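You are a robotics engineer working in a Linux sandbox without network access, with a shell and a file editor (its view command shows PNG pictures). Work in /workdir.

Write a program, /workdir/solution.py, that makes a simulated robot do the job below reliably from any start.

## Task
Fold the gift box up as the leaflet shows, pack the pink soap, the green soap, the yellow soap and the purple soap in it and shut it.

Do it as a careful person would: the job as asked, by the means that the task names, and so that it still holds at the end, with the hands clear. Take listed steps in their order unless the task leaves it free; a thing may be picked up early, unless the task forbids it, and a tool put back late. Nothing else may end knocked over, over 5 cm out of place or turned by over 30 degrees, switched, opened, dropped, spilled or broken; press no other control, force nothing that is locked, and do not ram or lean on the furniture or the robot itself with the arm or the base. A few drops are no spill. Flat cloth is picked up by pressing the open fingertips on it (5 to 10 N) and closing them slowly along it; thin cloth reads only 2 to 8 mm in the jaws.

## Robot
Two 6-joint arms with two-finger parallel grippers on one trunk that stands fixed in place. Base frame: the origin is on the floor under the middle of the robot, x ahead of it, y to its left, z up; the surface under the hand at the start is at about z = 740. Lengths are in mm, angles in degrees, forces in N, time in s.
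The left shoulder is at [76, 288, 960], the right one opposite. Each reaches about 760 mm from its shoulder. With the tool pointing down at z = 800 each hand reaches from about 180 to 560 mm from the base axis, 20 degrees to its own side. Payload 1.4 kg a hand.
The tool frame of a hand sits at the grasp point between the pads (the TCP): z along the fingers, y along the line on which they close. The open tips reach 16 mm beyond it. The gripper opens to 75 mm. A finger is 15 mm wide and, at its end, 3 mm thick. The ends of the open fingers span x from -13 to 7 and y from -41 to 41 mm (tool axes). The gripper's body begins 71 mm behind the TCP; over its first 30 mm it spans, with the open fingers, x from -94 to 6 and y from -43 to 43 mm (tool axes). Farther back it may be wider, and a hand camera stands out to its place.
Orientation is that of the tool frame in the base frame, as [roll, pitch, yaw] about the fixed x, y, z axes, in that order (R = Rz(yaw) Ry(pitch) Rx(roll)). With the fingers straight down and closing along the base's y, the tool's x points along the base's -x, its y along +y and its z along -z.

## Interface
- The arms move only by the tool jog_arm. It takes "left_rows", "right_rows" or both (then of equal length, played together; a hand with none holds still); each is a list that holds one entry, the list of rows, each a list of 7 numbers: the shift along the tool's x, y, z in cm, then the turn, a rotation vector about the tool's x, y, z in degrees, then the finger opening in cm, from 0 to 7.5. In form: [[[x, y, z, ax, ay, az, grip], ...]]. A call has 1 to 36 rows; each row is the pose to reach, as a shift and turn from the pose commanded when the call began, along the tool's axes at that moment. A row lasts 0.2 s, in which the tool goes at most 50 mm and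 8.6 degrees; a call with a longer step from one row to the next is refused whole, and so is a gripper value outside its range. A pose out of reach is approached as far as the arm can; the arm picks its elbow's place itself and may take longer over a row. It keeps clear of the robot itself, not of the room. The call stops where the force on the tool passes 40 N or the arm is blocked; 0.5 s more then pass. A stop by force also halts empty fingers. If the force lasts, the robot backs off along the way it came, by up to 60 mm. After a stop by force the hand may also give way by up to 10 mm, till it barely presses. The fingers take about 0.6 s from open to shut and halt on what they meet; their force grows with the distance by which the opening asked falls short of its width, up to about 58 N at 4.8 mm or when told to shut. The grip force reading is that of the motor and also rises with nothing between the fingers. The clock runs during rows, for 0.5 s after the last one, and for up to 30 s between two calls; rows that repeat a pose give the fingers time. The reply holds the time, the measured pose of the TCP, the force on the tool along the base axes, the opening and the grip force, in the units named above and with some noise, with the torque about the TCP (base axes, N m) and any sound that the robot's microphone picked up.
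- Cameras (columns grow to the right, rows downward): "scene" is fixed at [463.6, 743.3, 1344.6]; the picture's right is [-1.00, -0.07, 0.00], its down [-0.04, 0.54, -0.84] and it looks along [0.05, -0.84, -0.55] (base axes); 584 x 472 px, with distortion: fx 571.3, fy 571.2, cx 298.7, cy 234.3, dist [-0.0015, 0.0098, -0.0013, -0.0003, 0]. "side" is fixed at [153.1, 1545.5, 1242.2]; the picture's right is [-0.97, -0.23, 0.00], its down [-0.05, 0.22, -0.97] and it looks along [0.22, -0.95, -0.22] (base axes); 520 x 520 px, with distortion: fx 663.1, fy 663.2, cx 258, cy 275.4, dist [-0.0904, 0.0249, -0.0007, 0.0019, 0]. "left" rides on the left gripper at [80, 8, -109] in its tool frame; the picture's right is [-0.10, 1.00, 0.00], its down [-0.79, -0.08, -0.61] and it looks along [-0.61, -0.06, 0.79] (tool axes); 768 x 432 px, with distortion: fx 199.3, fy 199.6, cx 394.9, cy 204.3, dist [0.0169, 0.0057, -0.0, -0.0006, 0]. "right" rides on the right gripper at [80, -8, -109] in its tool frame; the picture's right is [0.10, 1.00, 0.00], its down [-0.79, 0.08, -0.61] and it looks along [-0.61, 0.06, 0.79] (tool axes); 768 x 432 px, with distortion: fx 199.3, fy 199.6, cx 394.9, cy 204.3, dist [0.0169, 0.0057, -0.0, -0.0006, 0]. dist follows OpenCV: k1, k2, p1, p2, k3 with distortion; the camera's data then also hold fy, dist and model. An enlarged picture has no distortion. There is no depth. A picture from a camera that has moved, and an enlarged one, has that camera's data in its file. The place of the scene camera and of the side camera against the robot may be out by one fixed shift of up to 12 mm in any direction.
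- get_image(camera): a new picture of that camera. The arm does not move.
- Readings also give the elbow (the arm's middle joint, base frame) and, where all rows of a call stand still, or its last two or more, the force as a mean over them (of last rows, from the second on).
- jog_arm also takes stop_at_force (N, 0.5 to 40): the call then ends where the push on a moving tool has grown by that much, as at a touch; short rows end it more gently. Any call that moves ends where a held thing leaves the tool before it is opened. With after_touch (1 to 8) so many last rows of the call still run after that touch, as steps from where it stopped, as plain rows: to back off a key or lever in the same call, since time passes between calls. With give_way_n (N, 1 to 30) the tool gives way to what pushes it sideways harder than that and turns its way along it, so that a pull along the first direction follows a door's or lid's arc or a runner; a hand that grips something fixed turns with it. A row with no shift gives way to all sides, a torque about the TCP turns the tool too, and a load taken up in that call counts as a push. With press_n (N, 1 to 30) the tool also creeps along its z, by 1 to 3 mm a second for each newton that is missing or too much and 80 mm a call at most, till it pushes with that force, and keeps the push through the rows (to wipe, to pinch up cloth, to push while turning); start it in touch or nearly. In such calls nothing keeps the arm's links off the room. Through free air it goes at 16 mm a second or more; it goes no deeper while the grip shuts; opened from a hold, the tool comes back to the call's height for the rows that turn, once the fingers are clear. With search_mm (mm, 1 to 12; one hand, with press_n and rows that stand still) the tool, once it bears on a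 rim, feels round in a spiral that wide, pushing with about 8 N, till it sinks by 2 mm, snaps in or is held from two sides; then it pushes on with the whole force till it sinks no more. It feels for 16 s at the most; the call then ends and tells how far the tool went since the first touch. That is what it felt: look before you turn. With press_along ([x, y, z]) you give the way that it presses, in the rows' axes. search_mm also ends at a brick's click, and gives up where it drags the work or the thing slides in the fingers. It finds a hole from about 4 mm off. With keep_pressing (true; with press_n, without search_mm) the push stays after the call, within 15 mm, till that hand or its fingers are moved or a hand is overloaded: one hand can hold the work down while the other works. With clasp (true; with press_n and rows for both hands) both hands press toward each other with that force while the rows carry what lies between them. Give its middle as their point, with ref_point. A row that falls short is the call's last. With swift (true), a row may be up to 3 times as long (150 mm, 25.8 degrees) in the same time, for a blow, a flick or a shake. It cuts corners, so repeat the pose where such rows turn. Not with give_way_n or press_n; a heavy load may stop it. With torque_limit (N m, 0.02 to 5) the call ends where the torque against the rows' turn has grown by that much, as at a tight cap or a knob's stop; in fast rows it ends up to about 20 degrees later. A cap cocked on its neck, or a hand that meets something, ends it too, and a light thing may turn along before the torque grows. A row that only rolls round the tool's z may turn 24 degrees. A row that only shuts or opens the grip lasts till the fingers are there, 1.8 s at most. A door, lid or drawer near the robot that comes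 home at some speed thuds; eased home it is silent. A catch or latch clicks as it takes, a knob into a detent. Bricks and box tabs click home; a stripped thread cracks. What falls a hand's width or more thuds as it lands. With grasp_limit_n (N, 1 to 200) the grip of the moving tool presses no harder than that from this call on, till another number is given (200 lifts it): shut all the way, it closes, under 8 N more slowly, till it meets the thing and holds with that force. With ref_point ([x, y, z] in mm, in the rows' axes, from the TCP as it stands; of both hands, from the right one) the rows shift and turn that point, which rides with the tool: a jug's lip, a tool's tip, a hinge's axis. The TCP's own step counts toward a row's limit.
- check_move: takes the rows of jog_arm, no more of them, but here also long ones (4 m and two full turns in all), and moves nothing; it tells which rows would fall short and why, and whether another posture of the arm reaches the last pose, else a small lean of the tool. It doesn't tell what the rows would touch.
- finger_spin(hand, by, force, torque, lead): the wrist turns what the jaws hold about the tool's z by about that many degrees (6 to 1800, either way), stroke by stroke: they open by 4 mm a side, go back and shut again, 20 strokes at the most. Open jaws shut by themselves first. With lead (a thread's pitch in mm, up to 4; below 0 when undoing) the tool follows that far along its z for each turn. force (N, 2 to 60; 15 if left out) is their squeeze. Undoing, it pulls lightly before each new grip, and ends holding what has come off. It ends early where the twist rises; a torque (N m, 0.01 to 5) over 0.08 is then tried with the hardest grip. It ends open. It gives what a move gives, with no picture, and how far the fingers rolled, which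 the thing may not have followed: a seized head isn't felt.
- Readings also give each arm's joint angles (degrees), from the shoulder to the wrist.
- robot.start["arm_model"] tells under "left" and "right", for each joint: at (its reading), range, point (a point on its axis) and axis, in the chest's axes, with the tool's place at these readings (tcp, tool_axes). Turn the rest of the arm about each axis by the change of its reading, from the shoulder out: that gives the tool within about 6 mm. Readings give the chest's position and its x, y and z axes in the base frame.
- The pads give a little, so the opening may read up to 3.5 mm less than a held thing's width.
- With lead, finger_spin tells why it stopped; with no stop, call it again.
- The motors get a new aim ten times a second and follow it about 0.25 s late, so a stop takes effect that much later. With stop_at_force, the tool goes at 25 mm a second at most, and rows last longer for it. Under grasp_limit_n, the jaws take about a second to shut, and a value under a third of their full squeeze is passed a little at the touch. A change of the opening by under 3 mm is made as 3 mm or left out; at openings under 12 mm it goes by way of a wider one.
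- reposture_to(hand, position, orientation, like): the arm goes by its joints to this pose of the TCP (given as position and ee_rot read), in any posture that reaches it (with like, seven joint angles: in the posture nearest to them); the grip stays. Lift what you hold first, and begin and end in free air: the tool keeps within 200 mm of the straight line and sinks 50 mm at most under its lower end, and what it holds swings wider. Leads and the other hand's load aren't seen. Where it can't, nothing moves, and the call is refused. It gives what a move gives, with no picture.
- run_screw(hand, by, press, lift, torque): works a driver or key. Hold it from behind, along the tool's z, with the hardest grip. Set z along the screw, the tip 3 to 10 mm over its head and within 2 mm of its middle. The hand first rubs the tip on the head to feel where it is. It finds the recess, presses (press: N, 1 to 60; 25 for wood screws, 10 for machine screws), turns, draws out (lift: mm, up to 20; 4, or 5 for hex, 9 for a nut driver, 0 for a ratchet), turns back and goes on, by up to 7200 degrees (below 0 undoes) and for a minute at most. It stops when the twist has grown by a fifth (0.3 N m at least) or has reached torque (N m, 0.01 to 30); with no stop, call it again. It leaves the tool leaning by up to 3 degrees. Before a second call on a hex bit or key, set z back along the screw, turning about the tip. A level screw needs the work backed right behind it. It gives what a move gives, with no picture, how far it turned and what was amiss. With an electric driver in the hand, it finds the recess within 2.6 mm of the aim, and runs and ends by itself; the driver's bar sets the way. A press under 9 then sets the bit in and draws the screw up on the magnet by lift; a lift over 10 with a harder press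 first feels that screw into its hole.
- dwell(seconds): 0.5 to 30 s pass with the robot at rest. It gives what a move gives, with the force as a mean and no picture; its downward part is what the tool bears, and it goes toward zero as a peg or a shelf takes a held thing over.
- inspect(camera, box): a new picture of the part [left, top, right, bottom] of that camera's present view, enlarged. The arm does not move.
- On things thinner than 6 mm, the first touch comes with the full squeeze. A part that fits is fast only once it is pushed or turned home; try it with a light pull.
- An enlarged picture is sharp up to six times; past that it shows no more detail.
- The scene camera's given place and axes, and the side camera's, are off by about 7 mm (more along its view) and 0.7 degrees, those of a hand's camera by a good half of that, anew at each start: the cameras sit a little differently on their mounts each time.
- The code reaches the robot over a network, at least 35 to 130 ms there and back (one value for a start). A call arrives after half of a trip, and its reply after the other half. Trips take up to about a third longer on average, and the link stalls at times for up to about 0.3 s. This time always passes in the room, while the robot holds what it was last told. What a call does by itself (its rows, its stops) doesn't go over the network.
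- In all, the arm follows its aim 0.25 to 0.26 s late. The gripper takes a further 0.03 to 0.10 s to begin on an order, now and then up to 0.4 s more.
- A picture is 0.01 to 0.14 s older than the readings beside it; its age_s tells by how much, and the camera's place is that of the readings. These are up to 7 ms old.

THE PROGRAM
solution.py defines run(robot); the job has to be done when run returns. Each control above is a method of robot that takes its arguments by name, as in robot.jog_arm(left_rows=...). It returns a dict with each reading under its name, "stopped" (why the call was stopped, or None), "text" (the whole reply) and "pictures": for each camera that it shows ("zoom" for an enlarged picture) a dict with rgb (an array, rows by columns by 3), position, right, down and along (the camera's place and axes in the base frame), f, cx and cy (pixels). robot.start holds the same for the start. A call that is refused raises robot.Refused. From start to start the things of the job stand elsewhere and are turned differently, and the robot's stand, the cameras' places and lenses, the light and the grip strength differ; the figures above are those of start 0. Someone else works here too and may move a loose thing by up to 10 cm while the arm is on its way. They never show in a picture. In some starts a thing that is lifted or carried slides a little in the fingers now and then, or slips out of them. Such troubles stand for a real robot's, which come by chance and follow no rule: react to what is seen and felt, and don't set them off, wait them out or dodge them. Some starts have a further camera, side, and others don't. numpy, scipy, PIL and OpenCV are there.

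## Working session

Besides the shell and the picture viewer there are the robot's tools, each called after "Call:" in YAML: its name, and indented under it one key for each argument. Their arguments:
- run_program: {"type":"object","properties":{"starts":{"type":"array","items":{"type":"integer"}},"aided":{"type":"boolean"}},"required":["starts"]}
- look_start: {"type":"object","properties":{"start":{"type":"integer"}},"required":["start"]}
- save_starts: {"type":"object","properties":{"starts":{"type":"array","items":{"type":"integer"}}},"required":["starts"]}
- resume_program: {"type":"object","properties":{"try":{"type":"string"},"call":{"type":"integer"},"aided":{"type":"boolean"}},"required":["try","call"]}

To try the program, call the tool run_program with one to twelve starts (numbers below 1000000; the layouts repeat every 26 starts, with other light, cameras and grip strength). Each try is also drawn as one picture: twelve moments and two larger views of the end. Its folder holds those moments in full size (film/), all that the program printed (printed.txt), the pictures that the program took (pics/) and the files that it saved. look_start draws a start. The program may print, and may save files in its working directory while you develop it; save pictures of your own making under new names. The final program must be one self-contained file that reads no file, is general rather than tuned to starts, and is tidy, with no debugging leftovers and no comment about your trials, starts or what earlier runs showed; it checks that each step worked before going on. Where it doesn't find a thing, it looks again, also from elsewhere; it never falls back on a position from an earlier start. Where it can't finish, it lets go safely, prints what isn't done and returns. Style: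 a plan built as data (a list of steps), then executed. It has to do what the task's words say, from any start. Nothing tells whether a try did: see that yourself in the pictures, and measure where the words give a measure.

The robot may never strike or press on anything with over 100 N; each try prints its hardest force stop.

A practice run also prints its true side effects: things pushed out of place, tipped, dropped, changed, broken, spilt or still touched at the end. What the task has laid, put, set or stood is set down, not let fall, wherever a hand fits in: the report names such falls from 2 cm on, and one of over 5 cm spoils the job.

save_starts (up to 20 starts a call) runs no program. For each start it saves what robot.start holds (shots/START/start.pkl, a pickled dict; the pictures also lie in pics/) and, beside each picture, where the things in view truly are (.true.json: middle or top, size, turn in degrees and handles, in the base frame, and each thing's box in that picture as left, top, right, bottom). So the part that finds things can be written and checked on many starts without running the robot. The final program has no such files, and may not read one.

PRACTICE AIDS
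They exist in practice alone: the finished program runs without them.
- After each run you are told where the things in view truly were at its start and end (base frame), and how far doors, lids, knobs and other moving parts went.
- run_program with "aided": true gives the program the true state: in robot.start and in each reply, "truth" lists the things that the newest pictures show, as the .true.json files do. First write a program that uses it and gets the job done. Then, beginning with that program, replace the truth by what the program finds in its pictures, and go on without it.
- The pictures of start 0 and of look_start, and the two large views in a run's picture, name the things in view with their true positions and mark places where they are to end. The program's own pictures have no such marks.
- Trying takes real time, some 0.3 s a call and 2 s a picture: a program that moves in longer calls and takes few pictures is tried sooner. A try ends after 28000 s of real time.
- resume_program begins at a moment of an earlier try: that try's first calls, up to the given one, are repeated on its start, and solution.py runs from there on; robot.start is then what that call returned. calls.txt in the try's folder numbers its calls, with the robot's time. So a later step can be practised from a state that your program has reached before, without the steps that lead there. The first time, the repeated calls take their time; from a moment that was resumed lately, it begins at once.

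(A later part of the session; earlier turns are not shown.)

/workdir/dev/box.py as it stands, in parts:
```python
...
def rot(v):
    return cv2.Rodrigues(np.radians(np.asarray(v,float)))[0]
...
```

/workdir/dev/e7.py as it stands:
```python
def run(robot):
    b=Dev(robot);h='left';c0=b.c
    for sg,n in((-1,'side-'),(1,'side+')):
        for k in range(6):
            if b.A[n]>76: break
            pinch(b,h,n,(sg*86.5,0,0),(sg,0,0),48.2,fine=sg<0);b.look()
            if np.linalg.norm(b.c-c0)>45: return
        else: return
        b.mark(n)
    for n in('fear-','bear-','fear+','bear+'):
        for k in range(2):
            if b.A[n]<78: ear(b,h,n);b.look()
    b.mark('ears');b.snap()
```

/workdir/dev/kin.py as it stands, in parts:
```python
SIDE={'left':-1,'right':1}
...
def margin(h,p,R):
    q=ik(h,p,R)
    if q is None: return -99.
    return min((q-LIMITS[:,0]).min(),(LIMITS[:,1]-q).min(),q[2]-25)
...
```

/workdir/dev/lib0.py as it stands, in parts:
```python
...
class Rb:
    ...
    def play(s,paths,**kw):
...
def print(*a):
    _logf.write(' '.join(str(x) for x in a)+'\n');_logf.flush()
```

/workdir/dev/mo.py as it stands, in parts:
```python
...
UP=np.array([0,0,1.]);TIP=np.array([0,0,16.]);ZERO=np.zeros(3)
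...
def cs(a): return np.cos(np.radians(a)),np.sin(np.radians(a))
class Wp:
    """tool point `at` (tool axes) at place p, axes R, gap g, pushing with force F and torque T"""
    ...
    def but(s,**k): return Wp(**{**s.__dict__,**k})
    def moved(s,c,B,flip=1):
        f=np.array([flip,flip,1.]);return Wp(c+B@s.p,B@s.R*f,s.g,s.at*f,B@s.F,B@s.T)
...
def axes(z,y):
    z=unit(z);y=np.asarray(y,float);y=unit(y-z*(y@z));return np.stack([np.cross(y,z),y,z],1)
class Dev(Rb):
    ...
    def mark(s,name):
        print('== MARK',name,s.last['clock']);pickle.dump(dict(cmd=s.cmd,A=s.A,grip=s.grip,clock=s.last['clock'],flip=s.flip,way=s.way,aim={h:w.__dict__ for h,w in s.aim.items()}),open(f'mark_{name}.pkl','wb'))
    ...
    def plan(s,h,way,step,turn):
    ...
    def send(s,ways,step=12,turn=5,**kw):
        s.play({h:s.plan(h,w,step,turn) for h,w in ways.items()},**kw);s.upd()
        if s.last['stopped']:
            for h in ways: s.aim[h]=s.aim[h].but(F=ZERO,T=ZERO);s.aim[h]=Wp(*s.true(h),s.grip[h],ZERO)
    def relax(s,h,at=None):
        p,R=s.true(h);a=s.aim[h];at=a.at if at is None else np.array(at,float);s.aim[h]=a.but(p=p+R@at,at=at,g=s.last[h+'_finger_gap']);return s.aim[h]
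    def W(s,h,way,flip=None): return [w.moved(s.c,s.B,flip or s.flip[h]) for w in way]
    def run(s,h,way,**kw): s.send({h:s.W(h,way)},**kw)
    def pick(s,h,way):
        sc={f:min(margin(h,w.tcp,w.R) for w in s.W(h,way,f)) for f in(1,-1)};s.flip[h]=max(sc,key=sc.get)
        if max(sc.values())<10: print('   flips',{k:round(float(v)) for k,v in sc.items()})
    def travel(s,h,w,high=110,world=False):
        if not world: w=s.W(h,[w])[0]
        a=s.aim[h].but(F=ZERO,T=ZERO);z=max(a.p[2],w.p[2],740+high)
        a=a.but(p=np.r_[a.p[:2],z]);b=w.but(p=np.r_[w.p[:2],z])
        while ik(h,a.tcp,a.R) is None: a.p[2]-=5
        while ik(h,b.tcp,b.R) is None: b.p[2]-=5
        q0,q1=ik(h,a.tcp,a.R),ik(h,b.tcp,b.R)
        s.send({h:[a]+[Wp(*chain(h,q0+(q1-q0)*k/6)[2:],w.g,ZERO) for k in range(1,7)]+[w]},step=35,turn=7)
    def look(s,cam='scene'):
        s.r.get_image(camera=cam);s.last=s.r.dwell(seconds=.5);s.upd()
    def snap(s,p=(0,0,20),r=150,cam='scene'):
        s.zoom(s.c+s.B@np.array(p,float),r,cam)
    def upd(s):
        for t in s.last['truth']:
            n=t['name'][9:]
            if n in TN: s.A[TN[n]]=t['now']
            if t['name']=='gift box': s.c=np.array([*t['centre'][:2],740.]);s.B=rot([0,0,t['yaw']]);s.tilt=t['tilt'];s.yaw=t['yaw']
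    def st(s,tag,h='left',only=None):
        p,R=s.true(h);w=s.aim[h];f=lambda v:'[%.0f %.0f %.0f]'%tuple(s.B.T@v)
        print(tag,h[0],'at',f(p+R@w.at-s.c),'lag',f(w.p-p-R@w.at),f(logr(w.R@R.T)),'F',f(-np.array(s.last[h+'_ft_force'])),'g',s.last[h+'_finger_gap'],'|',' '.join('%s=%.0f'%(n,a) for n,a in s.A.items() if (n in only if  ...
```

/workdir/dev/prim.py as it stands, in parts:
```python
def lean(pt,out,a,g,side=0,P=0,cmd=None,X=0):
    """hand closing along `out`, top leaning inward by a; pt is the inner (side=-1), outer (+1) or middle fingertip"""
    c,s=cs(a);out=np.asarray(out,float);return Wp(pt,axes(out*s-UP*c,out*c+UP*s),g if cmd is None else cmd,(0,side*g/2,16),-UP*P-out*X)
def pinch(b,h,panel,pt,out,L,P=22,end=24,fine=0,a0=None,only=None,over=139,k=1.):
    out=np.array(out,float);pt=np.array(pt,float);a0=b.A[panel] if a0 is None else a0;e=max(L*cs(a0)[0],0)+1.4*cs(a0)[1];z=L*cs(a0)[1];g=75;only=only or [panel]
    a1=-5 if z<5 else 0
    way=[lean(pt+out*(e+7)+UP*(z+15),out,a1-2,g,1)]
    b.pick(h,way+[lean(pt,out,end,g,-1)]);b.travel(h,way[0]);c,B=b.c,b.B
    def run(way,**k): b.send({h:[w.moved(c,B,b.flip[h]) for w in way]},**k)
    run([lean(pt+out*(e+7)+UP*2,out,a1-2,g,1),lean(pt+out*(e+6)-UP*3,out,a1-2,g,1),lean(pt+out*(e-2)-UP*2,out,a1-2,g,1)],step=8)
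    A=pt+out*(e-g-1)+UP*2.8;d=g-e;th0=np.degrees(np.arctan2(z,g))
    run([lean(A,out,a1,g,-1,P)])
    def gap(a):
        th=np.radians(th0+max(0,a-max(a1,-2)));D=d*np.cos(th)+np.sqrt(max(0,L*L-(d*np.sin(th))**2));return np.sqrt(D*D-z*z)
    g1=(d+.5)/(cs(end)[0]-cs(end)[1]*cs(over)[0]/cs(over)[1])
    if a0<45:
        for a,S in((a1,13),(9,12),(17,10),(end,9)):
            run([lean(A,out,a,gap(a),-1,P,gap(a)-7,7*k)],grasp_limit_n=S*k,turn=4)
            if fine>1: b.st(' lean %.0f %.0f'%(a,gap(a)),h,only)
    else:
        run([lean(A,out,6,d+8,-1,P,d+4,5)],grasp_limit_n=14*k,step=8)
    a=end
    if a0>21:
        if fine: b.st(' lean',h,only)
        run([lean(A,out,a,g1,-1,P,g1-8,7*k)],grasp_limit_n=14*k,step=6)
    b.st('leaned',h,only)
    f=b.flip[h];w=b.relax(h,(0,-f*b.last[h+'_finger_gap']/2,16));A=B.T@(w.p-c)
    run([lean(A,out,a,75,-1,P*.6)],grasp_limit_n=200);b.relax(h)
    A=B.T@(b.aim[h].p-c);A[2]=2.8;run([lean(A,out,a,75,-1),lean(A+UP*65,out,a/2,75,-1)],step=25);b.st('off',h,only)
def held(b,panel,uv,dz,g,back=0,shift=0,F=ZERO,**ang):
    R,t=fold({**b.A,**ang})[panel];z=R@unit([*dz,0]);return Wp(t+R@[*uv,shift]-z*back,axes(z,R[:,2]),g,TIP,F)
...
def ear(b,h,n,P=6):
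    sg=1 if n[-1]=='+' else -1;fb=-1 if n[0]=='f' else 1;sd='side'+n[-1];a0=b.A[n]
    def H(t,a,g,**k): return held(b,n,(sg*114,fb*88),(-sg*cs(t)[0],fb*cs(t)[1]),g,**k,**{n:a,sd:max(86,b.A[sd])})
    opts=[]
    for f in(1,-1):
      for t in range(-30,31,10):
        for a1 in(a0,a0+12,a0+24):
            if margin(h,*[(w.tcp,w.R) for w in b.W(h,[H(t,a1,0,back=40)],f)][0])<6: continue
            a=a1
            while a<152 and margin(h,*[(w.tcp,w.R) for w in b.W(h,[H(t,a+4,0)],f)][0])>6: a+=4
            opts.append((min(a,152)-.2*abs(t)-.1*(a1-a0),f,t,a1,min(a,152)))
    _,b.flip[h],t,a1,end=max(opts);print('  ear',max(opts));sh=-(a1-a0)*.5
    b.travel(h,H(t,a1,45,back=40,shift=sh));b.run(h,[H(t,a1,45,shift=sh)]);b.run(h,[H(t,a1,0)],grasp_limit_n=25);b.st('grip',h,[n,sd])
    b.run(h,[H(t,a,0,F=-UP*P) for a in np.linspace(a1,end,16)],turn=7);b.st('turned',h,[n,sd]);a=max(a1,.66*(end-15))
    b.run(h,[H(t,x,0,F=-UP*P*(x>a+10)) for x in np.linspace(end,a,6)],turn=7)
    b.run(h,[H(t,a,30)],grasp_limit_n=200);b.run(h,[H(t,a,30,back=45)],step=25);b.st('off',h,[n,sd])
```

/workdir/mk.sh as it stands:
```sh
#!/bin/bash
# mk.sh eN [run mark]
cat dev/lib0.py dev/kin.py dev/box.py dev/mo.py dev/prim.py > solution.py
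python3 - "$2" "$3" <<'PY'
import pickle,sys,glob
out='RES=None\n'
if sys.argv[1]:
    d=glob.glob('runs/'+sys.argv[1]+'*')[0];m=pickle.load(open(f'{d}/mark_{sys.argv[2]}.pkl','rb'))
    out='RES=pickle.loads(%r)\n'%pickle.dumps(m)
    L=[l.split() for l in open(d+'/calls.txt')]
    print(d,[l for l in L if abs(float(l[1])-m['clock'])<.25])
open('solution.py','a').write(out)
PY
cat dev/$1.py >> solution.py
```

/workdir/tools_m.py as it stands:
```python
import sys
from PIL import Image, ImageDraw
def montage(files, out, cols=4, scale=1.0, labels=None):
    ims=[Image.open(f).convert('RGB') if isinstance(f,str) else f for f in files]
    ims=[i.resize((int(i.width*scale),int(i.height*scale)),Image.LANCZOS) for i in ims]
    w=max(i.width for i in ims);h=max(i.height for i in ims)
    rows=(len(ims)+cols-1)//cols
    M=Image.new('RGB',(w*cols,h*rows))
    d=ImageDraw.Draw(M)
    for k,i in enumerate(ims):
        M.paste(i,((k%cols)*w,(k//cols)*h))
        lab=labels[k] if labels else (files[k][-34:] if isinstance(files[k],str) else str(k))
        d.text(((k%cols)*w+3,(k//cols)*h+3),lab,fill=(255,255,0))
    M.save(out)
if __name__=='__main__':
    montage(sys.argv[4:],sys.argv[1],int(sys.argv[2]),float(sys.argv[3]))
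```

Call:
run_program:
  starts: [22]
  aided: true

```text
start 22: the program ran to its end; ended at 96 s after 63 calls; force stops 0; side effects: none; picture: runs/028_start22/film.png
truly, at the start (base frame, mm): gift box middle [401.0, 130.0, 741.0], turned -90.0 degrees; soap middle [421.0, -88.0, 754.0], turned 79.0 degrees; gift box inside top [403.0, 130.0, 743.0], turned -90.0 degrees; soap middle [488.0, -101.0, 754.0], turned 119.0 degrees; soap middle [554.0, -113.0, 754.0], turned 159.0 degrees; soap middle [621.0, -126.0, 754.0], turned -161.0 degrees; gift box front wall middle [316.0, 130.0, 741.0], turned to -0.0 degrees (shut 90.0, open 0.0); gift box left front ear middle [314.0, 241.0, 741.0], turned to -0.0 degrees (shut 90.0, open 0.0); gift box left side middle [402.0, 241.0, 741.0], turned to -0.0 degrees (shut 90.0, open 0.0); gift box wall top middle [288.0, 130.0, 741.0], turned to -0.0 degrees (shut 90.0, open 0.0); gift box inner wall middle [261.0, 130.0, 741.0], turned to -0.0 degrees (shut 90.0, open 0.0); gift box back wall middle [487.0, 130.0, 741.0], turned to -0.0 degrees (shut 90.0, open 0.0); gift box left back ear middle [487.0, 240.0, 741.0], turned to 0.0 degrees (shut 90.0, open 0.0); gift box right front ear middle [314.0, 20.0, 741.0], turned to -0.0 degrees (shut 90.0, open 0.0); gift box right side middle [401.0, 19.0, 741.0], turned to -0.0 degrees (shut 90.0, open 0.0); soap tray middle [521.0, -107.0, 745.0], turned -101.0 degrees
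truly, at the end (base frame, mm): gift box middle [401.0, 110.0, 742.0], turned -90.0 degrees; soap middle [421.0, -88.0, 754.0], turned 79.0 degrees; gift box inside top [403.0, 110.0, 743.0], turned -90.0 degrees; soap middle [488.0, -101.0, 754.0], turned 119.0 degrees; soap middle [554.0, -113.0, 754.0], turned 159.0 degrees; soap middle [621.0, -126.0, 754.0], turned -161.0 degrees; gift box left side middle [401.0, 201.0, 765.0], turned to 77.9 degrees (shut 90.0, open 0.0); gift box left back ear middle [486.0, 202.0, 765.0], turned to -0.9 degrees (shut 90.0, open 0.0); gift box left front ear middle [313.0, 201.0, 765.0], turned to -0.9 degrees (shut 90.0, open 0.0); gift box front wall middle [316.0, 109.0, 742.0], turned to 0.2 degrees (shut 90.0, open 0.0); gift box back wall middle [487.0, 110.0, 742.0], turned to 0.0 degrees (shut 90.0, open 0.0); gift box wall top middle [288.0, 109.0, 742.0], turned to 0.0 degrees (shut 90.0, open 0.0); gift box inner wall middle [261.0, 109.0, 742.0], turned to 0.0 degrees (shut 90.0, open 0.0); gift box left lid wing middle [570.0, 210.0, 742.0], turned to 0.0 degrees (shut 90.0, open 0.0); gift box right side middle [402.0, -1.0, 742.0], turned to 0.1 degrees (shut 90.0, open 0.0); gift box lid middle [568.0, 111.0, 742.0], turned to -0.0 degrees (shut 90.0, open 0.0)
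truly, parts that move: gift box front wall turns from 90 (shut) to 0 (open) degrees: -0 at the start, -0 to 0.3 on the way, 0.2 at the end; gift box left front ear turns from 90 (shut) to 0 (open) degrees: -0 at the start, -13.5 to 1.1 on the way, -0.9 at the end; gift box left side turns from 90 (shut) to 0 (open) degrees: -0 at the start, -0 to 142 on the way, 77.9 at the end; gift box wall top turns from 90 (shut) to 0 (open) degrees: -0 at the start, -0 to -0 on the way, 0 at the end; gift box inner wall turns from 90 (shut) to 0 (open) degrees: -0 at the start, -0 to -0 on the way, 0 at the end; gift box back wall turns from 90 (shut) to 0 (open) degrees: -0 at the start, -0 to -0 on the way, 0 at the end; gift box left back ear turns from 90 (shut) to 0 (open) degrees: 0 at the start, -13.5 to 1.2 on the way, -0.9 at the end; gift box right front ear turns from 90 (shut) to 0 (open) degrees: -0 at the start, -0 to -0 on the way, -0 at the end
```

```bash
cd /workdir; d=$(ls -d runs/* | tail -1); cat $d/log.txt
```

```text
leaned l at [-65 -7 3] lag [3 7 0] [2 -2 2] F [9 -1 -24] g 64.4 | side-=40 | 401 126 -90 
off l at [-70 -5 67] lag [1 2 1] [0 -0 -0] F [-0 0 1] g 75.0 | side-=15 | 401 126 -90 
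leaned l at [-64 -6 2] lag [1 6 0] [2 -2 1] F [5 -2 -25] g 61.6 | side-=56 | 401 121 -90 
off l at [-68 -5 68] lag [1 2 -0] [0 -0 -0] F [-0 -2 1] g 75.0 | side-=24 | 401 121 -90 
 lean l at [-58 -7 2] lag [-1 6 0] [2 -1 1] F [7 -2 -23] g 57.2 | side-=73 | 402 117 -90 
leaned l at [-64 -8 4] lag [5 7 -1] [2 -3 2] F [4 -6 -24] g 16.0 | side-=136 | 402 117 -90 
off l at [-70 -5 67] lag [3 2 1] [0 -0 -0] F [0 2 0] g 74.6 | side-=68 | 401 116 -90 
 lean l at [-30 -5 2] lag [-1 5 1] [2 1 -0] F [7 -1 -27] g 61.6 | side-=88 | 401 114 -90 
leaned l at [-34 -7 4] lag [2 7 -1] [2 -2 1] F [7 -2 -25] g 40.0 | side-=138 | 401 114 -90 
off l at [-37 -4 67] lag [2 1 1] [1 -0 0] F [-0 2 0] g 74.8 | side-=72 | 401 114 -90 
 lean l at [-27 -4 2] lag [-2 4 1] [2 0 0] F [7 -3 -27] g 61.6 | side-=91 | 401 112 -90 
leaned l at [-32 -7 4] lag [3 7 -1] [2 -2 2] F [5 -4 -21] g 36.6 | side-=141 | 401 112 -90 
off l at [-35 -5 67] lag [0 2 1] [0 -0 -0] F [1 2 1] g 75.0 | side-=75 | 401 112 -90 
 lean l at [-26 -5 2] lag [0 4 1] [2 1 -0] F [7 -1 -28] g 68.0 | side-=86 | 402 110 -90 
leaned l at [-30 -7 3] lag [4 6 -1] [2 -3 2] F [4 -1 -24] g 38.2 | side-=142 | 402 110 -90 
off l at [-33 -5 67] lag [1 3 1] [0 -0 0] F [1 3 0] g 75.0 | side-=78 | 401 110 -90 
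```

```bash
cd /workdir; python3 - <<'E'
s=open('dev/prim.py').read()
s=s.replace("    b.st('leaned',h,only)\n","    b.last=b.r.dwell(seconds=3);b.upd();b.st('leaned',h,only)\n")
s=s.replace("run([lean(A,out,a,75,-1,P*.6)],grasp_limit_n=200)","run([lean(A,out,a,75,-1,P*.6)],grasp_limit_n=200,step=4)")
s=s.replace("b.st('turned',h,[n,sd]);","b.last=b.r.dwell(seconds=3);b.upd();b.st('turned',h,[n,sd]);")
open('dev/prim.py','w').write(s)
s=open('dev/e7.py').read()
s=s.replace("        else: return\n","")
open('dev/e7.py','w').write(s)
E
./mk.sh e7
```

```text
(no output)
```

Call:
run_program:
  starts: [22]
  aided: true

```text
start 22: the program ran to its end; ended at 279 s after 151 calls; force stops 0; side effects: none; picture: runs/029_start22/film.png
truly, at the start (base frame, mm): gift box middle [401.0, 130.0, 741.0], turned -90.0 degrees; soap middle [421.0, -88.0, 754.0], turned 79.0 degrees; gift box inside top [403.0, 130.0, 743.0], turned -90.0 degrees; soap middle [488.0, -101.0, 754.0], turned 119.0 degrees; soap middle [554.0, -113.0, 754.0], turned 159.0 degrees; soap middle [621.0, -126.0, 754.0], turned -161.0 degrees; gift box front wall middle [316.0, 130.0, 741.0], turned to -0.0 degrees (shut 90.0, open 0.0); gift box left front ear middle [314.0, 241.0, 741.0], turned to -0.0 degrees (shut 90.0, open 0.0); gift box left side middle [402.0, 241.0, 741.0], turned to -0.0 degrees (shut 90.0, open 0.0); gift box wall top middle [288.0, 130.0, 741.0], turned to -0.0 degrees (shut 90.0, open 0.0); gift box inner wall middle [261.0, 130.0, 741.0], turned to -0.0 degrees (shut 90.0, open 0.0); gift box back wall middle [487.0, 130.0, 741.0], turned to -0.0 degrees (shut 90.0, open 0.0); gift box left back ear middle [487.0, 240.0, 741.0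], turned to 0.0 degrees (shut 90.0, open 0.0); gift box right front ear middle [314.0, 20.0, 741.0], turned to -0.0 degrees (shut 90.0, open 0.0); gift box right side middle [401.0, 19.0, 741.0], turned to -0.0 degrees (shut 90.0, open 0.0); soap tray middle [521.0, -107.0, 745.0], turned -101.0 degrees
truly, at the end (base frame, mm): gift box middle [428.0, 106.0, 742.0], turned -81.0 degrees; soap middle [421.0, -91.0, 754.0], turned 80.0 degrees; gift box inside top [430.0, 107.0, 743.0], turned -81.0 degrees; soap middle [488.0, -103.0, 754.0], turned 120.0 degrees; soap middle [555.0, -115.0, 754.0], turned 160.0 degrees; soap middle [622.0, -127.0, 754.0], turned -160.0 degrees; gift box right front ear middle [360.0, -17.0, 744.0], turned to 0.0 degrees (shut 90.0, open 0.0); gift box right side middle [446.0, -3.0, 744.0], turned to 5.7 degrees (shut 90.0, open 0.0); gift box front wall middle [344.0, 92.0, 742.0], turned to 0.2 degrees (shut 90.0, open 0.0); gift box wall top middle [317.0, 88.0, 742.0], turned to -0.0 degrees (shut 90.0, open 0.0); gift box inner wall middle [290.0, 83.0, 742.0], turned to -0.0 degrees (shut 90.0, open 0.0); gift box left front ear middle [357.0, 158.0, 771.0], turned to 82.4 degrees (shut 90.0, open 0.0); gift box right back ear middle [530.0, 12.0, 744.0], turned to 0.9 degrees (shut 90.0, open 0.0); gift box back wall middle [513.0, 120.0, 742.0], turned to -0.1 degrees (shut 90.0, open 0.0); gift box left side middle [413.0, 196.0, 765.0], turned to 79.2 degrees (shut 90.0, open 0.0); gift box left back ear middle [479.0, 180.0, 770.0], turned to 82.0 degrees (shut 90.0, open 0.0)
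truly, parts that move: gift box front wall turns from 90 (shut) to 0 (open) degrees: -0 at the start, -0 to 0.4 on the way, 0.2 at the end; gift box left front ear turns from 90 (shut) to 0 (open) degrees: -0 at the start, -12.5 to 142.2 on the way, 82.4 at the end; gift box left side turns from 90 (shut) to 0 (open) degrees: -0 at the start, -0 to 140.5 on the way, 79.2 at the end; gift box wall top turns from 90 (shut) to 0 (open) degrees: -0 at the start, -0 to -0 on the way, -0 at the end; gift box inner wall turns from 90 (shut) to 0 (open) degrees: -0 at the start, -0 to -0 on the way, -0 at the end; gift box back wall turns from 90 (shut) to 0 (open) degrees: -0 at the start, -0.3 to 1.1 on the way, -0.1 at the end; gift box left back ear turns from 90 (shut) to 0 (open) degrees: 0 at the start, -12.4 to 143 on the way, 82 at the end; gift box right front ear turns from 90 (shut) to 0 (open) degrees: -0 at the start, -0 to 0.1 on the way, 0 at the end
```

```bash
cd /workdir; d=$(ls -d runs/* | tail -1); cat $d/log.txt
```

```text
leaned l at [-65 -7 3] lag [3 7 0] [2 -2 1] F [6 -2 -25] g 64.2 | side-=40 | 401 127 -90 
off l at [-71 -7 68] lag [1 4 0] [0 -0 0] F [-0 3 -0] g 74.8 | side-=19 | 401 127 -90 
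leaned l at [-63 -6 3] lag [1 6 0] [2 -2 1] F [4 -1 -25] g 60.0 | side-=60 | 401 122 -90 
off l at [-66 -5 66] lag [0 2 2] [0 -0 0] F [-0 -1 0] g 74.8 | side-=32 | 401 122 -90 
 lean l at [-53 -5 2] lag [-2 5 1] [2 -0 1] F [8 -0 -25] g 54.0 | side-=85 | 401 119 -90 
leaned l at [-60 -6 4] lag [5 6 -1] [2 -3 2] F [4 -5 -23] g 16.6 | side-=140 | 401 119 -90 
off l at [-63 -5 67] lag [-0 3 1] [1 -1 0] F [-1 -2 1] g 74.8 | side-=79 | 401 119 -90 
== MARK side- 65.8
leaned l at [62 -1 0] lag [-6 1 2] [2 3 -2] F [-7 0 -28] g 62.8 | side+=0 | 401 117 -90 
off l at [68 -0 69] lag [-1 -1 -1] [-0 0 0] F [2 4 1] g 74.8 | side+=0 | 401 117 -90 
leaned l at [62 -0 -0] lag [-6 1 3] [2 2 -2] F [-6 0 -28] g 62.0 | side+=1 | 400 115 -90 
off l at [67 -1 65] lag [1 1 2] [0 -0 0] F [3 5 1] g 75.0 | side+=1 | 400 115 -90 
leaned l at [61 -3 -0] lag [-5 2 3] [2 2 -2] F [-7 -0 -28] g 61.6 | side+=3 | 400 113 -89 
off l at [66 -4 67] lag [1 2 1] [0 0 0] F [1 1 0] g 74.6 | side+=3 | 400 113 -89 
leaned l at [61 -2 -0] lag [-6 2 3] [2 2 -2] F [-5 1 -29] g 61.6 | side+=4 | 400 110 -89 
off l at [65 -3 68] lag [1 1 0] [0 0 -0] F [2 2 0] g 74.6 | side+=4 | 400 109 -89 
leaned l at [62 -1 -1] lag [-6 1 4] [2 2 -2] F [-6 1 -28] g 61.2 | side+=6 | 400 107 -89 
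off l at [68 1 67] lag [0 -1 1] [0 0 0] F [1 2 -1] g 75.0 | side+=6 | 400 107 -89 
leaned l at [62 -0 -1] lag [-6 1 4] [2 3 -2] F [-7 -0 -28] g 62.4 | side+=6 | 399 105 -89 
off l at [67 1 68] lag [1 -1 -0] [0 0 0] F [4 5 1] g 75.0 | side+=6 | 399 105 -89 
== MARK side+ 181.7
  ear (145.6, 1, -20, 24.2, 152)
grip l at [-90 -86 29] lag [0 -0 1] [0 -0 0] F [-1 -2 -0] g 17.2 | side-=78 fear-=7 | 405 96 -86 
turned l at [-76 -45 27] lag [4 6 2] [1 -2 -0] F [1 2 -5] g 2.6 | side-=90 fear-=142 | 422 107 -77 1
off l at [-46 -57 76] lag [0 -1 -1] [-0 0 0] F [1 1 -0] g 30.0 | side-=79 fear-=83 | 429 107 -75 
  ear (144.2, -1, 0, 0.2, 144.2)
grip l at [-92 83 25] lag [-0 3 4] [1 0 0] F [1 -0 -0] g 2.4 | side-=86 bear-=-1 | 428 106 -77 
turned l at [-74 32 26] lag [3 2 4] [0 -1 -0] F [-0 1 -8] g 2.4 | side-=87 bear-=143 | 425 107 -79 
off l at [-63 60 77] lag [1 0 -1] [-0 0 -0] F [1 4 1] g 29.6 | side-=79 bear-=82 | 428 106 -81 
  ear (152.0, 1, 0, 0.1, 152)
grip l at [85 -89 25] lag [3 1 4] [0 -0 0] F [0 0 0] g 0.0 | side+=6 fear+=0 | 428 106 -81 
turned l at [63 -45 5] lag [12 13 25] [3 -2 -0] F [-2 -1 -0] g 0.0 | side+=6 fear+=0 | 428 106 -81 
TEXT left hand out of reach, approached as far as the arm can: row 2 (row 2: the arm would meet the other arm; short by 12.0 mm and 0.0 degrees)
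STOP None
off l at [60 -57 63] lag [2 -1 13] [-0 -0 0] F [6 4 0] g 30.0 | side+=6 fear+=0 | 428 106 -81 
  ear (152.0, 1, 0, 0.0, 152.0)
TEXT left hand out of reach, approached as far as the arm can: row 1 (row 1: the arm would meet the other arm; short by 25.0 mm and 0.0 degrees)
STOP None
TEXT left hand out of reach, approached as far as the arm can: row 1 (row 1: the arm would meet the other arm; short by 4.0 mm and 8.0 degrees)
STOP None
TEXT left hand out of reach, approached as far as the arm can: row 1 (row 1: the arm would meet the other arm; short by 4.0 mm and 7.0 degrees)
STOP None
grip l at [61 -59 65] lag [27 -29 -36] [6 -0 90] F [6 5 1] g 10.0 | side+=6 fear+=0 | 428 106 -81 
TEXT left hand out of reach, approached as far as the arm can: row 1 (row 1: the arm would meet the other arm; short by 5.0 mm and 7.0 degrees)
STOP None
turned l at [63 -57 67] lag [12 25 -37] [-5 1 -62] F [-0 0 0] g 0.0 | side+=6 fear+=0 | 428 106 -81 
TEXT left hand out of reach, approached as far as the arm can: row 2 (row 2: the arm would meet the other arm; short by 15.0 mm and 0.0 degrees)
STOP None
off l at [62 -57 62] lag [-0 -1 14] [-0 0 0] F [-1 -0 0] g 30.0 | side+=6 fear+=0 | 428 106 -81 
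  ear (36.5, -1, 10, 24.9, 40.9)
UNREACHABLE left [523.3  25.3 860.6] [  38.8   73.1   18.8   88.   102.2 -107.6]
```

```bash
cd /workdir
python3 - <<'E'
s=open('dev/prim.py').read()
s=s.replace("    run([lean(A,out,a1,g,-1,P)])\n","    if fine>1: b.st(' in',h,only);b.snap(pt+out*e,45)\n    run([lean(A,out,a1,g,-1,P)])\n    if fine>1: b.st(' press',h,only);b.snap(pt+out*e,45)\n")
s=s.replace("if fine>1: b.st(' lean %.0f %.0f'%(a,gap(a)),h,only)","if fine>1: b.st(' lean %.0f %.0f'%(a,gap(a)),h,only);b.snap(pt+out*e,45)")
open('dev/prim.py','w').write(s)
E
cat > dev/e8.py <<'E'
def run(robot):
    b=Dev(robot);h='left';c0=b.c
    sg,n=1,'side+'
    pinch(b,h,n,(sg*86.5,0,0),(sg,0,0),48.2,fine=2);b.look()
E
./mk.sh e8 029 side-; cat lastz.sh
```

```text
runs/029_start22 [['39', '65.8', 's', 'dwell']]
#!/bin/bash
# usage: lastz.sh pattern cols scale [run]
d=${4:-$(ls -d runs/* | tail -1)}
python3 tools_m.py tmp/a.png ${2:-3} ${3:-1} $(ls $d/pics/*.png | grep -v /000_ | grep -E "$1")
```

Call:
resume_program:
  try: "029_start22"
  call: 39
  aided: true

```text
start 22: the program ran to its end; ended at 88 s after 21 calls; force stops 0; side effects: none; picture: runs/030_start22/film.png
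truly, at the start (base frame, mm): gift box middle [401.0, 130.0, 741.0], turned -90.0 degrees; soap middle [421.0, -88.0, 754.0], turned 79.0 degrees; gift box inside top [403.0, 130.0, 743.0], turned -90.0 degrees; soap middle [488.0, -101.0, 754.0], turned 119.0 degrees; soap middle [554.0, -113.0, 754.0], turned 159.0 degrees; soap middle [621.0, -126.0, 754.0], turned -161.0 degrees; gift box front wall middle [316.0, 130.0, 741.0], turned to -0.0 degrees (shut 90.0, open 0.0); gift box left front ear middle [314.0, 241.0, 741.0], turned to -0.0 degrees (shut 90.0, open 0.0); gift box left side middle [402.0, 241.0, 741.0], turned to -0.0 degrees (shut 90.0, open 0.0); gift box wall top middle [288.0, 130.0, 741.0], turned to -0.0 degrees (shut 90.0, open 0.0); gift box inner wall middle [261.0, 130.0, 741.0], turned to -0.0 degrees (shut 90.0, open 0.0); gift box back wall middle [487.0, 130.0, 741.0], turned to -0.0 degrees (shut 90.0, open 0.0); gift box left back ear middle [487.0, 240.0, 741.0], turned to 0.0 degrees (shut 90.0, open 0.0); gift box right front ear middle [314.0, 20.0, 741.0], turned to -0.0 degrees (shut 90.0, open 0.0); gift box right side middle [401.0, 19.0, 741.0], turned to -0.0 degrees (shut 90.0, open 0.0); soap tray middle [521.0, -107.0, 745.0], turned -101.0 degrees
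truly, at the end (base frame, mm): gift box middle [401.0, 117.0, 742.0], turned -90.0 degrees; soap middle [421.0, -88.0, 754.0], turned 79.0 degrees; gift box inside top [402.0, 117.0, 743.0], turned -90.0 degrees; soap middle [488.0, -101.0, 754.0], turned 119.0 degrees; soap middle [554.0, -113.0, 754.0], turned 159.0 degrees; soap middle [621.0, -126.0, 754.0], turned -161.0 degrees; gift box right side middle [401.0, 7.0, 745.0], turned to 8.6 degrees (shut 90.0, open 0.0); gift box right back ear middle [486.0, 7.0, 745.0], turned to 0.1 degrees (shut 90.0, open 0.0); gift box right front ear middle [313.0, 7.0, 745.0], turned to 0.1 degrees (shut 90.0, open 0.0); gift box back wall middle [486.0, 118.0, 742.0], turned to -0.0 degrees (shut 90.0, open 0.0); gift box front wall middle [315.0, 117.0, 742.0], turned to 0.0 degrees (shut 90.0, open 0.0); gift box wall top middle [287.0, 117.0, 742.0], turned to -0.0 degrees (shut 90.0, open 0.0); gift box right lid wing middle [570.0, 18.0, 742.0], turned to 0.0 degrees (shut 90.0, open 0.0); soap tray middle [521.0, -107.0, 745.0], turned -101.0 degrees; gift box inner wall middle [260.0, 117.0, 742.0], turned to -0.0 degrees (shut 90.0, open 0.0); gift box left side middle [400.0, 209.0, 765.0], turned to 78.6 degrees (shut 90.0, open 0.0)
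truly, parts that move: gift box front wall turns from 90 (shut) to 0 (open) degrees: -0 at the start, -0 to 0.1 on the way, 0 at the end; gift box left front ear turns from 90 (shut) to 0 (open) degrees: -0 at the start, -12.5 to 0.2 on the way, 0.2 at the end; gift box left side turns from 90 (shut) to 0 (open) degrees: -0 at the start, -0 to 140.5 on the way, 78.6 at the end; gift box wall top turns from 90 (shut) to 0 (open) degrees: -0 at the start, -0 to -0 on the way, -0 at the end; gift box inner wall turns from 90 (shut) to 0 (open) degrees: -0 at the start, -0 to -0 on the way, -0 at the end; gift box back wall turns from 90 (shut) to 0 (open) degrees: -0 at the start, -0 to 0.1 on the way, -0 at the end; gift box left back ear turns from 90 (shut) to 0 (open) degrees: 0 at the start, -12.4 to 0.2 on the way, 0.2 at the end; gift box right front ear turns from 90 (shut) to 0 (open) degrees: -0 at the start, -0 to 0.1 on the way, 0.1 at the end
```

```bash
cd /workdir; d=$(ls -d runs/* | tail -1); cat $d/log.txt; ./lastz.sh zoom 3 0.7
```

```text
 in l at [140 -0 1] lag [-7 0 -3] [-0 1 0] F [-2 -1 -1] g 75.0 | side+=0 | 401 119 -90 
 press l at [62 -4 2] lag [-4 4 1] [3 2 -0] F [-3 -4 -26] g 74.6 | side+=0 | 401 119 -90 
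 lean -5 75 l at [59 -1 1] lag [-3 1 2] [2 3 -1] F [-6 -0 -28] g 69.6 | side+=0 | 401 117 -90 
 lean 9 74 l at [61 -0 -0] lag [-4 0 3] [0 1 -1] F [-9 -2 -28] g 67.8 | side+=17 | 401 117 -90 
 lean 17 73 l at [61 -0 -1] lag [-4 0 4] [1 1 -1] F [-8 0 -28] g 66.4 | side+=29 | 401 117 -90 
 lean 24 71 l at [60 0 -0] lag [-4 -0 3] [1 2 -2] F [-6 -1 -27] g 62.0 | side+=9 | 401 117 -90 
leaned l at [61 -0 -0] lag [-3 0 3] [2 2 -2] F [-6 1 -28] g 62.0 | side+=9 | 401 118 -90 
off l at [65 -1 66] lag [0 1 1] [0 0 0] F [4 6 -1] g 75.0 | side+=9 | 401 117 -90 
```

View /workdir/tmp/a.png

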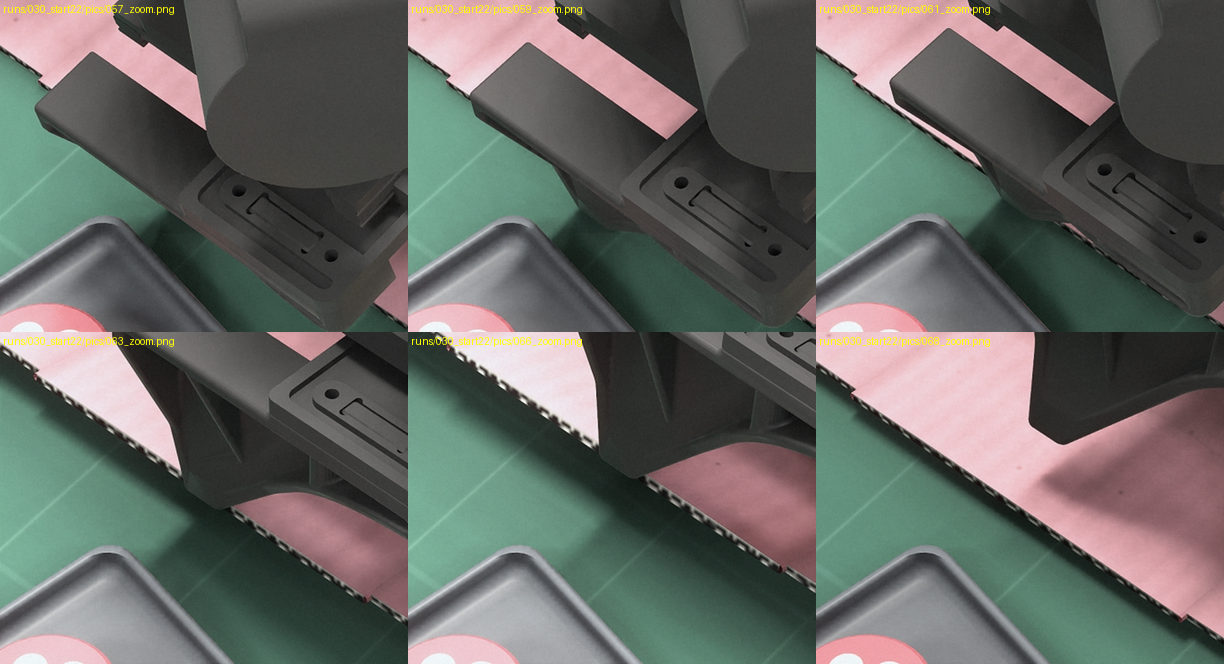

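```bash
cd /workdir; python3 - <<'E'
s=open('dev/prim.py').read()
i=s.index('def pinch');j=s.index('def held')
s=s[:i]+'''def pinch(b,h,panel,pt,out,L,P=22,end=24,fine=0,a0=None,only=None,over=139,k=1.,full=21):
    out=np.array(out,float);pt=np.array(pt,float);a0=b.A[panel] if a0 is None else a0;e=max(L*cs(a0)[0],0)+1.4*cs(a0)[1];z=L*cs(a0)[1];g=75;only=only or [panel]
    a1=-4 if z<5 else 0;A=pt+out*(e+4-g)+UP*2.8
    b.pick(h,[lean(A,out,a,g,-1) for a in(a1,end)]);b.travel(h,lean(A+UP*(z+15),out,a1,g,-1));c,B=b.c,b.B
    def run(way,**k): b.send({h:[w.moved(c,B,b.flip[h]) for w in way]},**k)
    def note(t):
        if fine: b.st(t,h,only)
        if fine>1: b.snap(pt+out*e,45)
    run([lean(A+UP*6,out,a1,g,-1),lean(A,out,a1,g,-1),lean(A,out,a1,g,-1,P)],step=10)
    if a0<45:
        run([lean(A,out,a1,71,-1,P,60,5*k)]*3,grasp_limit_n=13*k);note(' squeeze');g=min(75,b.last[h+'_finger_gap']+1)
    else: g=71
    d=g-e;th0=np.degrees(np.arctan2(z,g))
    def gap(a):
        th=np.radians(th0+max(0,a-max(a1,-2)));D=d*np.cos(th)+np.sqrt(max(0,L*L-(d*np.sin(th))**2));return np.sqrt(D*D-z*z)
    g1=(d+.5)/(cs(end)[0]-cs(end)[1]*cs(over)[0]/cs(over)[1])
    if a0<45:
        for a,S in((9,12),(17,10),(end,9)):
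            run([lean(A,out,a,gap(a),-1,P,gap(a)-13,7*k)],grasp_limit_n=S*k,turn=4);note(' lean %.0f %.0f'%(a,gap(a)))
    else:
        run([lean(A,out,6,d+8,-1,P,d+4,5*k)],grasp_limit_n=14*k,step=8);note(' upright')
    a=end
    if a0>full: run([lean(A,out,a,g1,-1,P,max(1,g1-8),7*k)],grasp_limit_n=14*k,step=6)
    b.last=b.r.dwell(seconds=3);b.upd();b.st('leaned',h,only)
    f=b.flip[h];w=b.relax(h,(0,-f*b.last[h+'_finger_gap']/2,16));A=B.T@(w.p-c)
    run([lean(A,out,a,75,-1,P*.6)],grasp_limit_n=200,step=4);b.relax(h)
    A=B.T@(b.aim[h].p-c);A[2]=2.8;run([lean(A,out,a,75,-1),lean(A+UP*65,out,a/2,75,-1)],step=25);b.look();b.st('off',h,only)
def park(b,h):
    s=-SIDE[h];b.travel(h,Wp([330,s*430,950],axes(-UP,[0,-1,0]),75),world=True)
def side_grip(b,sg,y,t,g,**k):
    n='side+' if sg>0 else 'side-';return held(b,n,(sg*112,y),(-sg*cs(t)[0],cs(t)[1]),g,**k,**{n:88})
def take_side(b,h,sg,y=0,goal=None,tilts=range(-30,31,10)):
    def sc(f,t):
        ws=[side_grip(b,sg,y,t,0,back=k) for k in(0,45)];ww=b.W(h,ws,f)+([w.moved(np.r_[goal[:2],740],rot([0,0,goal[2]]),f) for w in ws] if goal else [])
        return min(30,*[margin(h,w.tcp,w.R) for w in ww])-.3*abs(t)
    m,b.flip[h],t=max((sc(f,t),f,t) for f in(1,-1) for t in tilts);print('  take',m,t)
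    b.travel(h,side_grip(b,sg,y,t,35,back=45));b.run(h,[side_grip(b,sg,y,t,35)]);b.run(h,[side_grip(b,sg,y,t,0)],grasp_limit_n=45);b.hold=(sg,y,t);b.st('took',h)
def let_go(b,h):
    w=b.relax(h);b.send({h:[w.but(F=ZERO,g=0)]});w=b.relax(h);b.send({h:[w.but(g=30)]},grasp_limit_n=200);b.send({h:[w.but(g=30,p=w.p-w.R[:,2]*50)]},step=25)
def move_box(b,h,sg,goal,y=0):
    take_side(b,h,sg,y,goal);w=side_grip(b,*b.hold,0)
    b.send({h:[w.moved(np.r_[goal[:2],740],rot([0,0,goal[2]]),b.flip[h])]});let_go(b,h);b.st('moved',h)
'''+s[j:]
s=s.replace("b.run(h,[H(t,a1,0)],grasp_limit_n=25)","b.run(h,[H(t,a1,0)]*4,grasp_limit_n=25)")
open('dev/prim.py','w').write(s)
s=open('dev/mo.py').read()
s=s.replace("    def run(s,h,way,**kw): s.send({h:s.W(h,way)},**kw)\n","    def run(s,h,way,**kw): s.send({h:s.W(h,way)},**kw)\n")
s=s.replace("s.play({h:s.plan(h,w,step,turn) for h,w in ways.items()},**kw);s.upd()","s.play({h:s.plan(h,w,step,turn) for h,w in ways.items()},**kw);s.upd(False)\n        if 'out of reach' in s.last['text']: raise SystemExit")
s=s.replace("    def upd(s):","    def upd(s,pose=True):").replace("if t['name']=='gift box': s.c=np.array([*t['centre'][:2],740.]);s.B=rot([0,0,t['yaw']]);s.tilt=t['tilt'];s.yaw=t['yaw']","if t['name']=='gift box':\n                s.tc=np.array([*t['centre'][:2],740.]);s.tilt=t['tilt'];s.yaw=t['yaw']\n                if pose: s.c=s.tc;s.B=rot([0,0,t['yaw']])")
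s=s.replace("f=lambda v:'[%.0f %.0f %.0f]'%tuple(s.B.T@v)","f=lambda v:'[%.0f %.0f %.0f]'%tuple(rot([0,0,-s.yaw])@v)").replace("f(p+R@w.at-s.c)","f(p+R@w.at-s.tc)").replace("(*s.c[:2],s.yaw)","(*s.tc[:2],s.yaw)")
s=s.replace("    def snap(s,","    def wait(s,t):\n        s.last=s.r.dwell(seconds=t);s.upd(False)\n    def snap(s,")
open('dev/mo.py','w').write(s)
s=open('dev/prim.py').read()
s=s.replace("b.last=b.r.dwell(seconds=3);b.upd();","b.wait(3);")
open('dev/prim.py','w').write(s)
E
cat > dev/e8.py <<'E'
def run(robot):
    b=Dev(robot);h='left';c0=b.c
    park(b,'right')
    sg,n=1,'side+'
    for k in range(5):
        if b.A[n]>74: break
        pinch(b,h,n,(sg*86.5,0,0),(sg,0,0),48.2)
    if b.A[n]<74: return
    move_box(b,h,-1,(385,160,-90));b.look();b.mark('sides')
    for n in('fear-','bear-','fear+','bear+'):
        for k in range(2):
            if b.A[n]<78: ear(b,h,n);b.look()
    move_box(b,h,-1,(440,130,-90));b.look()
    b.mark('ears');b.snap()
    for k in range(4):
        a=b.A['top']+b.A['inner']
        if a>70: break
        pinch(b,h,'inner',(0,-115,0),(0,-1,0),48.5,P=25,a0=a,only=['front','top','inner'],k=1.4,over=150)
    b.mark('inner');b.snap()
E
./mk.sh e8 029 side-
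```

```text
runs/029_start22 [['39', '65.8', 's', 'dwell']]
```

Call:
resume_program:
  try: "029_start22"
  call: 39
  aided: true

```text
start 22: the program ran to its end; ended at 67 s after 2 calls; force stops 0; side effects: none; picture: runs/031_start22/film.png
truly, at the start (base frame, mm): gift box middle [401.0, 130.0, 741.0], turned -90.0 degrees; soap middle [421.0, -88.0, 754.0], turned 79.0 degrees; gift box inside top [403.0, 130.0, 743.0], turned -90.0 degrees; soap middle [488.0, -101.0, 754.0], turned 119.0 degrees; soap middle [554.0, -113.0, 754.0], turned 159.0 degrees; soap middle [621.0, -126.0, 754.0], turned -161.0 degrees; gift box front wall middle [316.0, 130.0, 741.0], turned to -0.0 degrees (shut 90.0, open 0.0); gift box left front ear middle [314.0, 241.0, 741.0], turned to -0.0 degrees (shut 90.0, open 0.0); gift box left side middle [402.0, 241.0, 741.0], turned to -0.0 degrees (shut 90.0, open 0.0); gift box wall top middle [288.0, 130.0, 741.0], turned to -0.0 degrees (shut 90.0, open 0.0); gift box inner wall middle [261.0, 130.0, 741.0], turned to -0.0 degrees (shut 90.0, open 0.0); gift box back wall middle [487.0, 130.0, 741.0], turned to -0.0 degrees (shut 90.0, open 0.0); gift box left back ear middle [487.0, 240.0, 741.0], turned to 0.0 degrees (shut 90.0, open 0.0); gift box right front ear middle [314.0, 20.0, 741.0], turned to -0.0 degrees (shut 90.0, open 0.0); gift box right side middle [401.0, 19.0, 741.0], turned to -0.0 degrees (shut 90.0, open 0.0); soap tray middle [521.0, -107.0, 745.0], turned -101.0 degrees
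truly, at the end (base frame, mm): gift box middle [401.0, 119.0, 742.0], turned -90.0 degrees; soap middle [421.0, -88.0, 754.0], turned 79.0 degrees; gift box inside top [403.0, 119.0, 743.0], turned -90.0 degrees; soap middle [488.0, -101.0, 754.0], turned 119.0 degrees; soap middle [554.0, -113.0, 754.0], turned 159.0 degrees; soap middle [621.0, -126.0, 754.0], turned -161.0 degrees; gift box left side middle [401.0, 210.0, 765.0], turned to 78.7 degrees (shut 90.0, open 0.0); gift box left back ear middle [486.0, 210.0, 765.0], turned to 0.2 degrees (shut 90.0, open 0.0); gift box left front ear middle [314.0, 210.0, 765.0], turned to 0.2 degrees (shut 90.0, open 0.0); gift box front wall middle [315.0, 119.0, 742.0], turned to 0.0 degrees (shut 90.0, open 0.0); gift box back wall middle [487.0, 119.0, 742.0], turned to 0.0 degrees (shut 90.0, open 0.0); gift box wall top middle [288.0, 119.0, 742.0], turned to -0.0 degrees (shut 90.0, open 0.0); gift box inner wall middle [261.0, 119.0, 742.0], turned to 0.0 degrees (shut 90.0, open 0.0); gift box left lid wing middle [570.0, 218.0, 742.0], turned to 0.0 degrees (shut 90.0, open 0.0); gift box lid middle [567.0, 119.0, 742.0], turned to -0.0 degrees (shut 90.0, open 0.0); gift box right side middle [401.0, 8.0, 742.0], turned to 0.1 degrees (shut 90.0, open 0.0)
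truly, parts that move: gift box front wall turns from 90 (shut) to 0 (open) degrees: -0 at the start, -0 to -0 on the way, 0 at the end; gift box left front ear turns from 90 (shut) to 0 (open) degrees: -0 at the start, -0 to 0.2 on the way, 0.2 at the end; gift box left side turns from 90 (shut) to 0 (open) degrees: -0 at the start, -0 to 78.7 on the way, 78.7 at the end; gift box wall top turns from 90 (shut) to 0 (open) degrees: -0 at the start, -0 to -0 on the way, -0 at the end; gift box inner wall turns from 90 (shut) to 0 (open) degrees: -0 at the start, -0 to -0 on the way, 0 at the end; gift box back wall turns from 90 (shut) to 0 (open) degrees: -0 at the start, -0 to -0 on the way, 0 at the end; gift box left back ear turns from 90 (shut) to 0 (open) degrees: 0 at the start, 0 to 0.2 on the way, 0.2 at the end; gift box right front ear turns from 90 (shut) to 0 (open) degrees: -0 at the start, -0 to -0 on the way, -0 at the end
```

```bash
cd /workdir; d=$(ls -d runs/* | tail -1); cat $d/log.txt; ./lastz.sh zoom 3 0.8
```

```text
UNREACHABLE right [ 358.9 -369.7  968.4] [-19.9   2.  104.4  73.8  90.2 124.2]Traceback (most recent call last):
  File "/workdir/tools_m.py", line 16, in <module>
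    montage(sys.argv[4:],sys.argv[1],int(sys.argv[2]),float(sys.argv[3]))
    ~~~~~~~^^^^^^^^^^^^^^^^^^^^^^^^^^^^^^^^^^^^^^^^^^^^^^^^^^^^^^^^^^^^^^
  File "/workdir/tools_m.py", line 6, in montage
    w=max(i.width for i in ims);h=max(i.height for i in ims)
ValueError: max() iterable argument is empty
```

```bash
cd /workdir; sed -i 's/axes(-UP,\[0,-1,0\]),75),world/axes(-UP,[0,1,0]),75),world/' dev/prim.py; ./mk.sh e8 029 side-
```

```text
runs/029_start22 [['39', '65.8', 's', 'dwell']]
```

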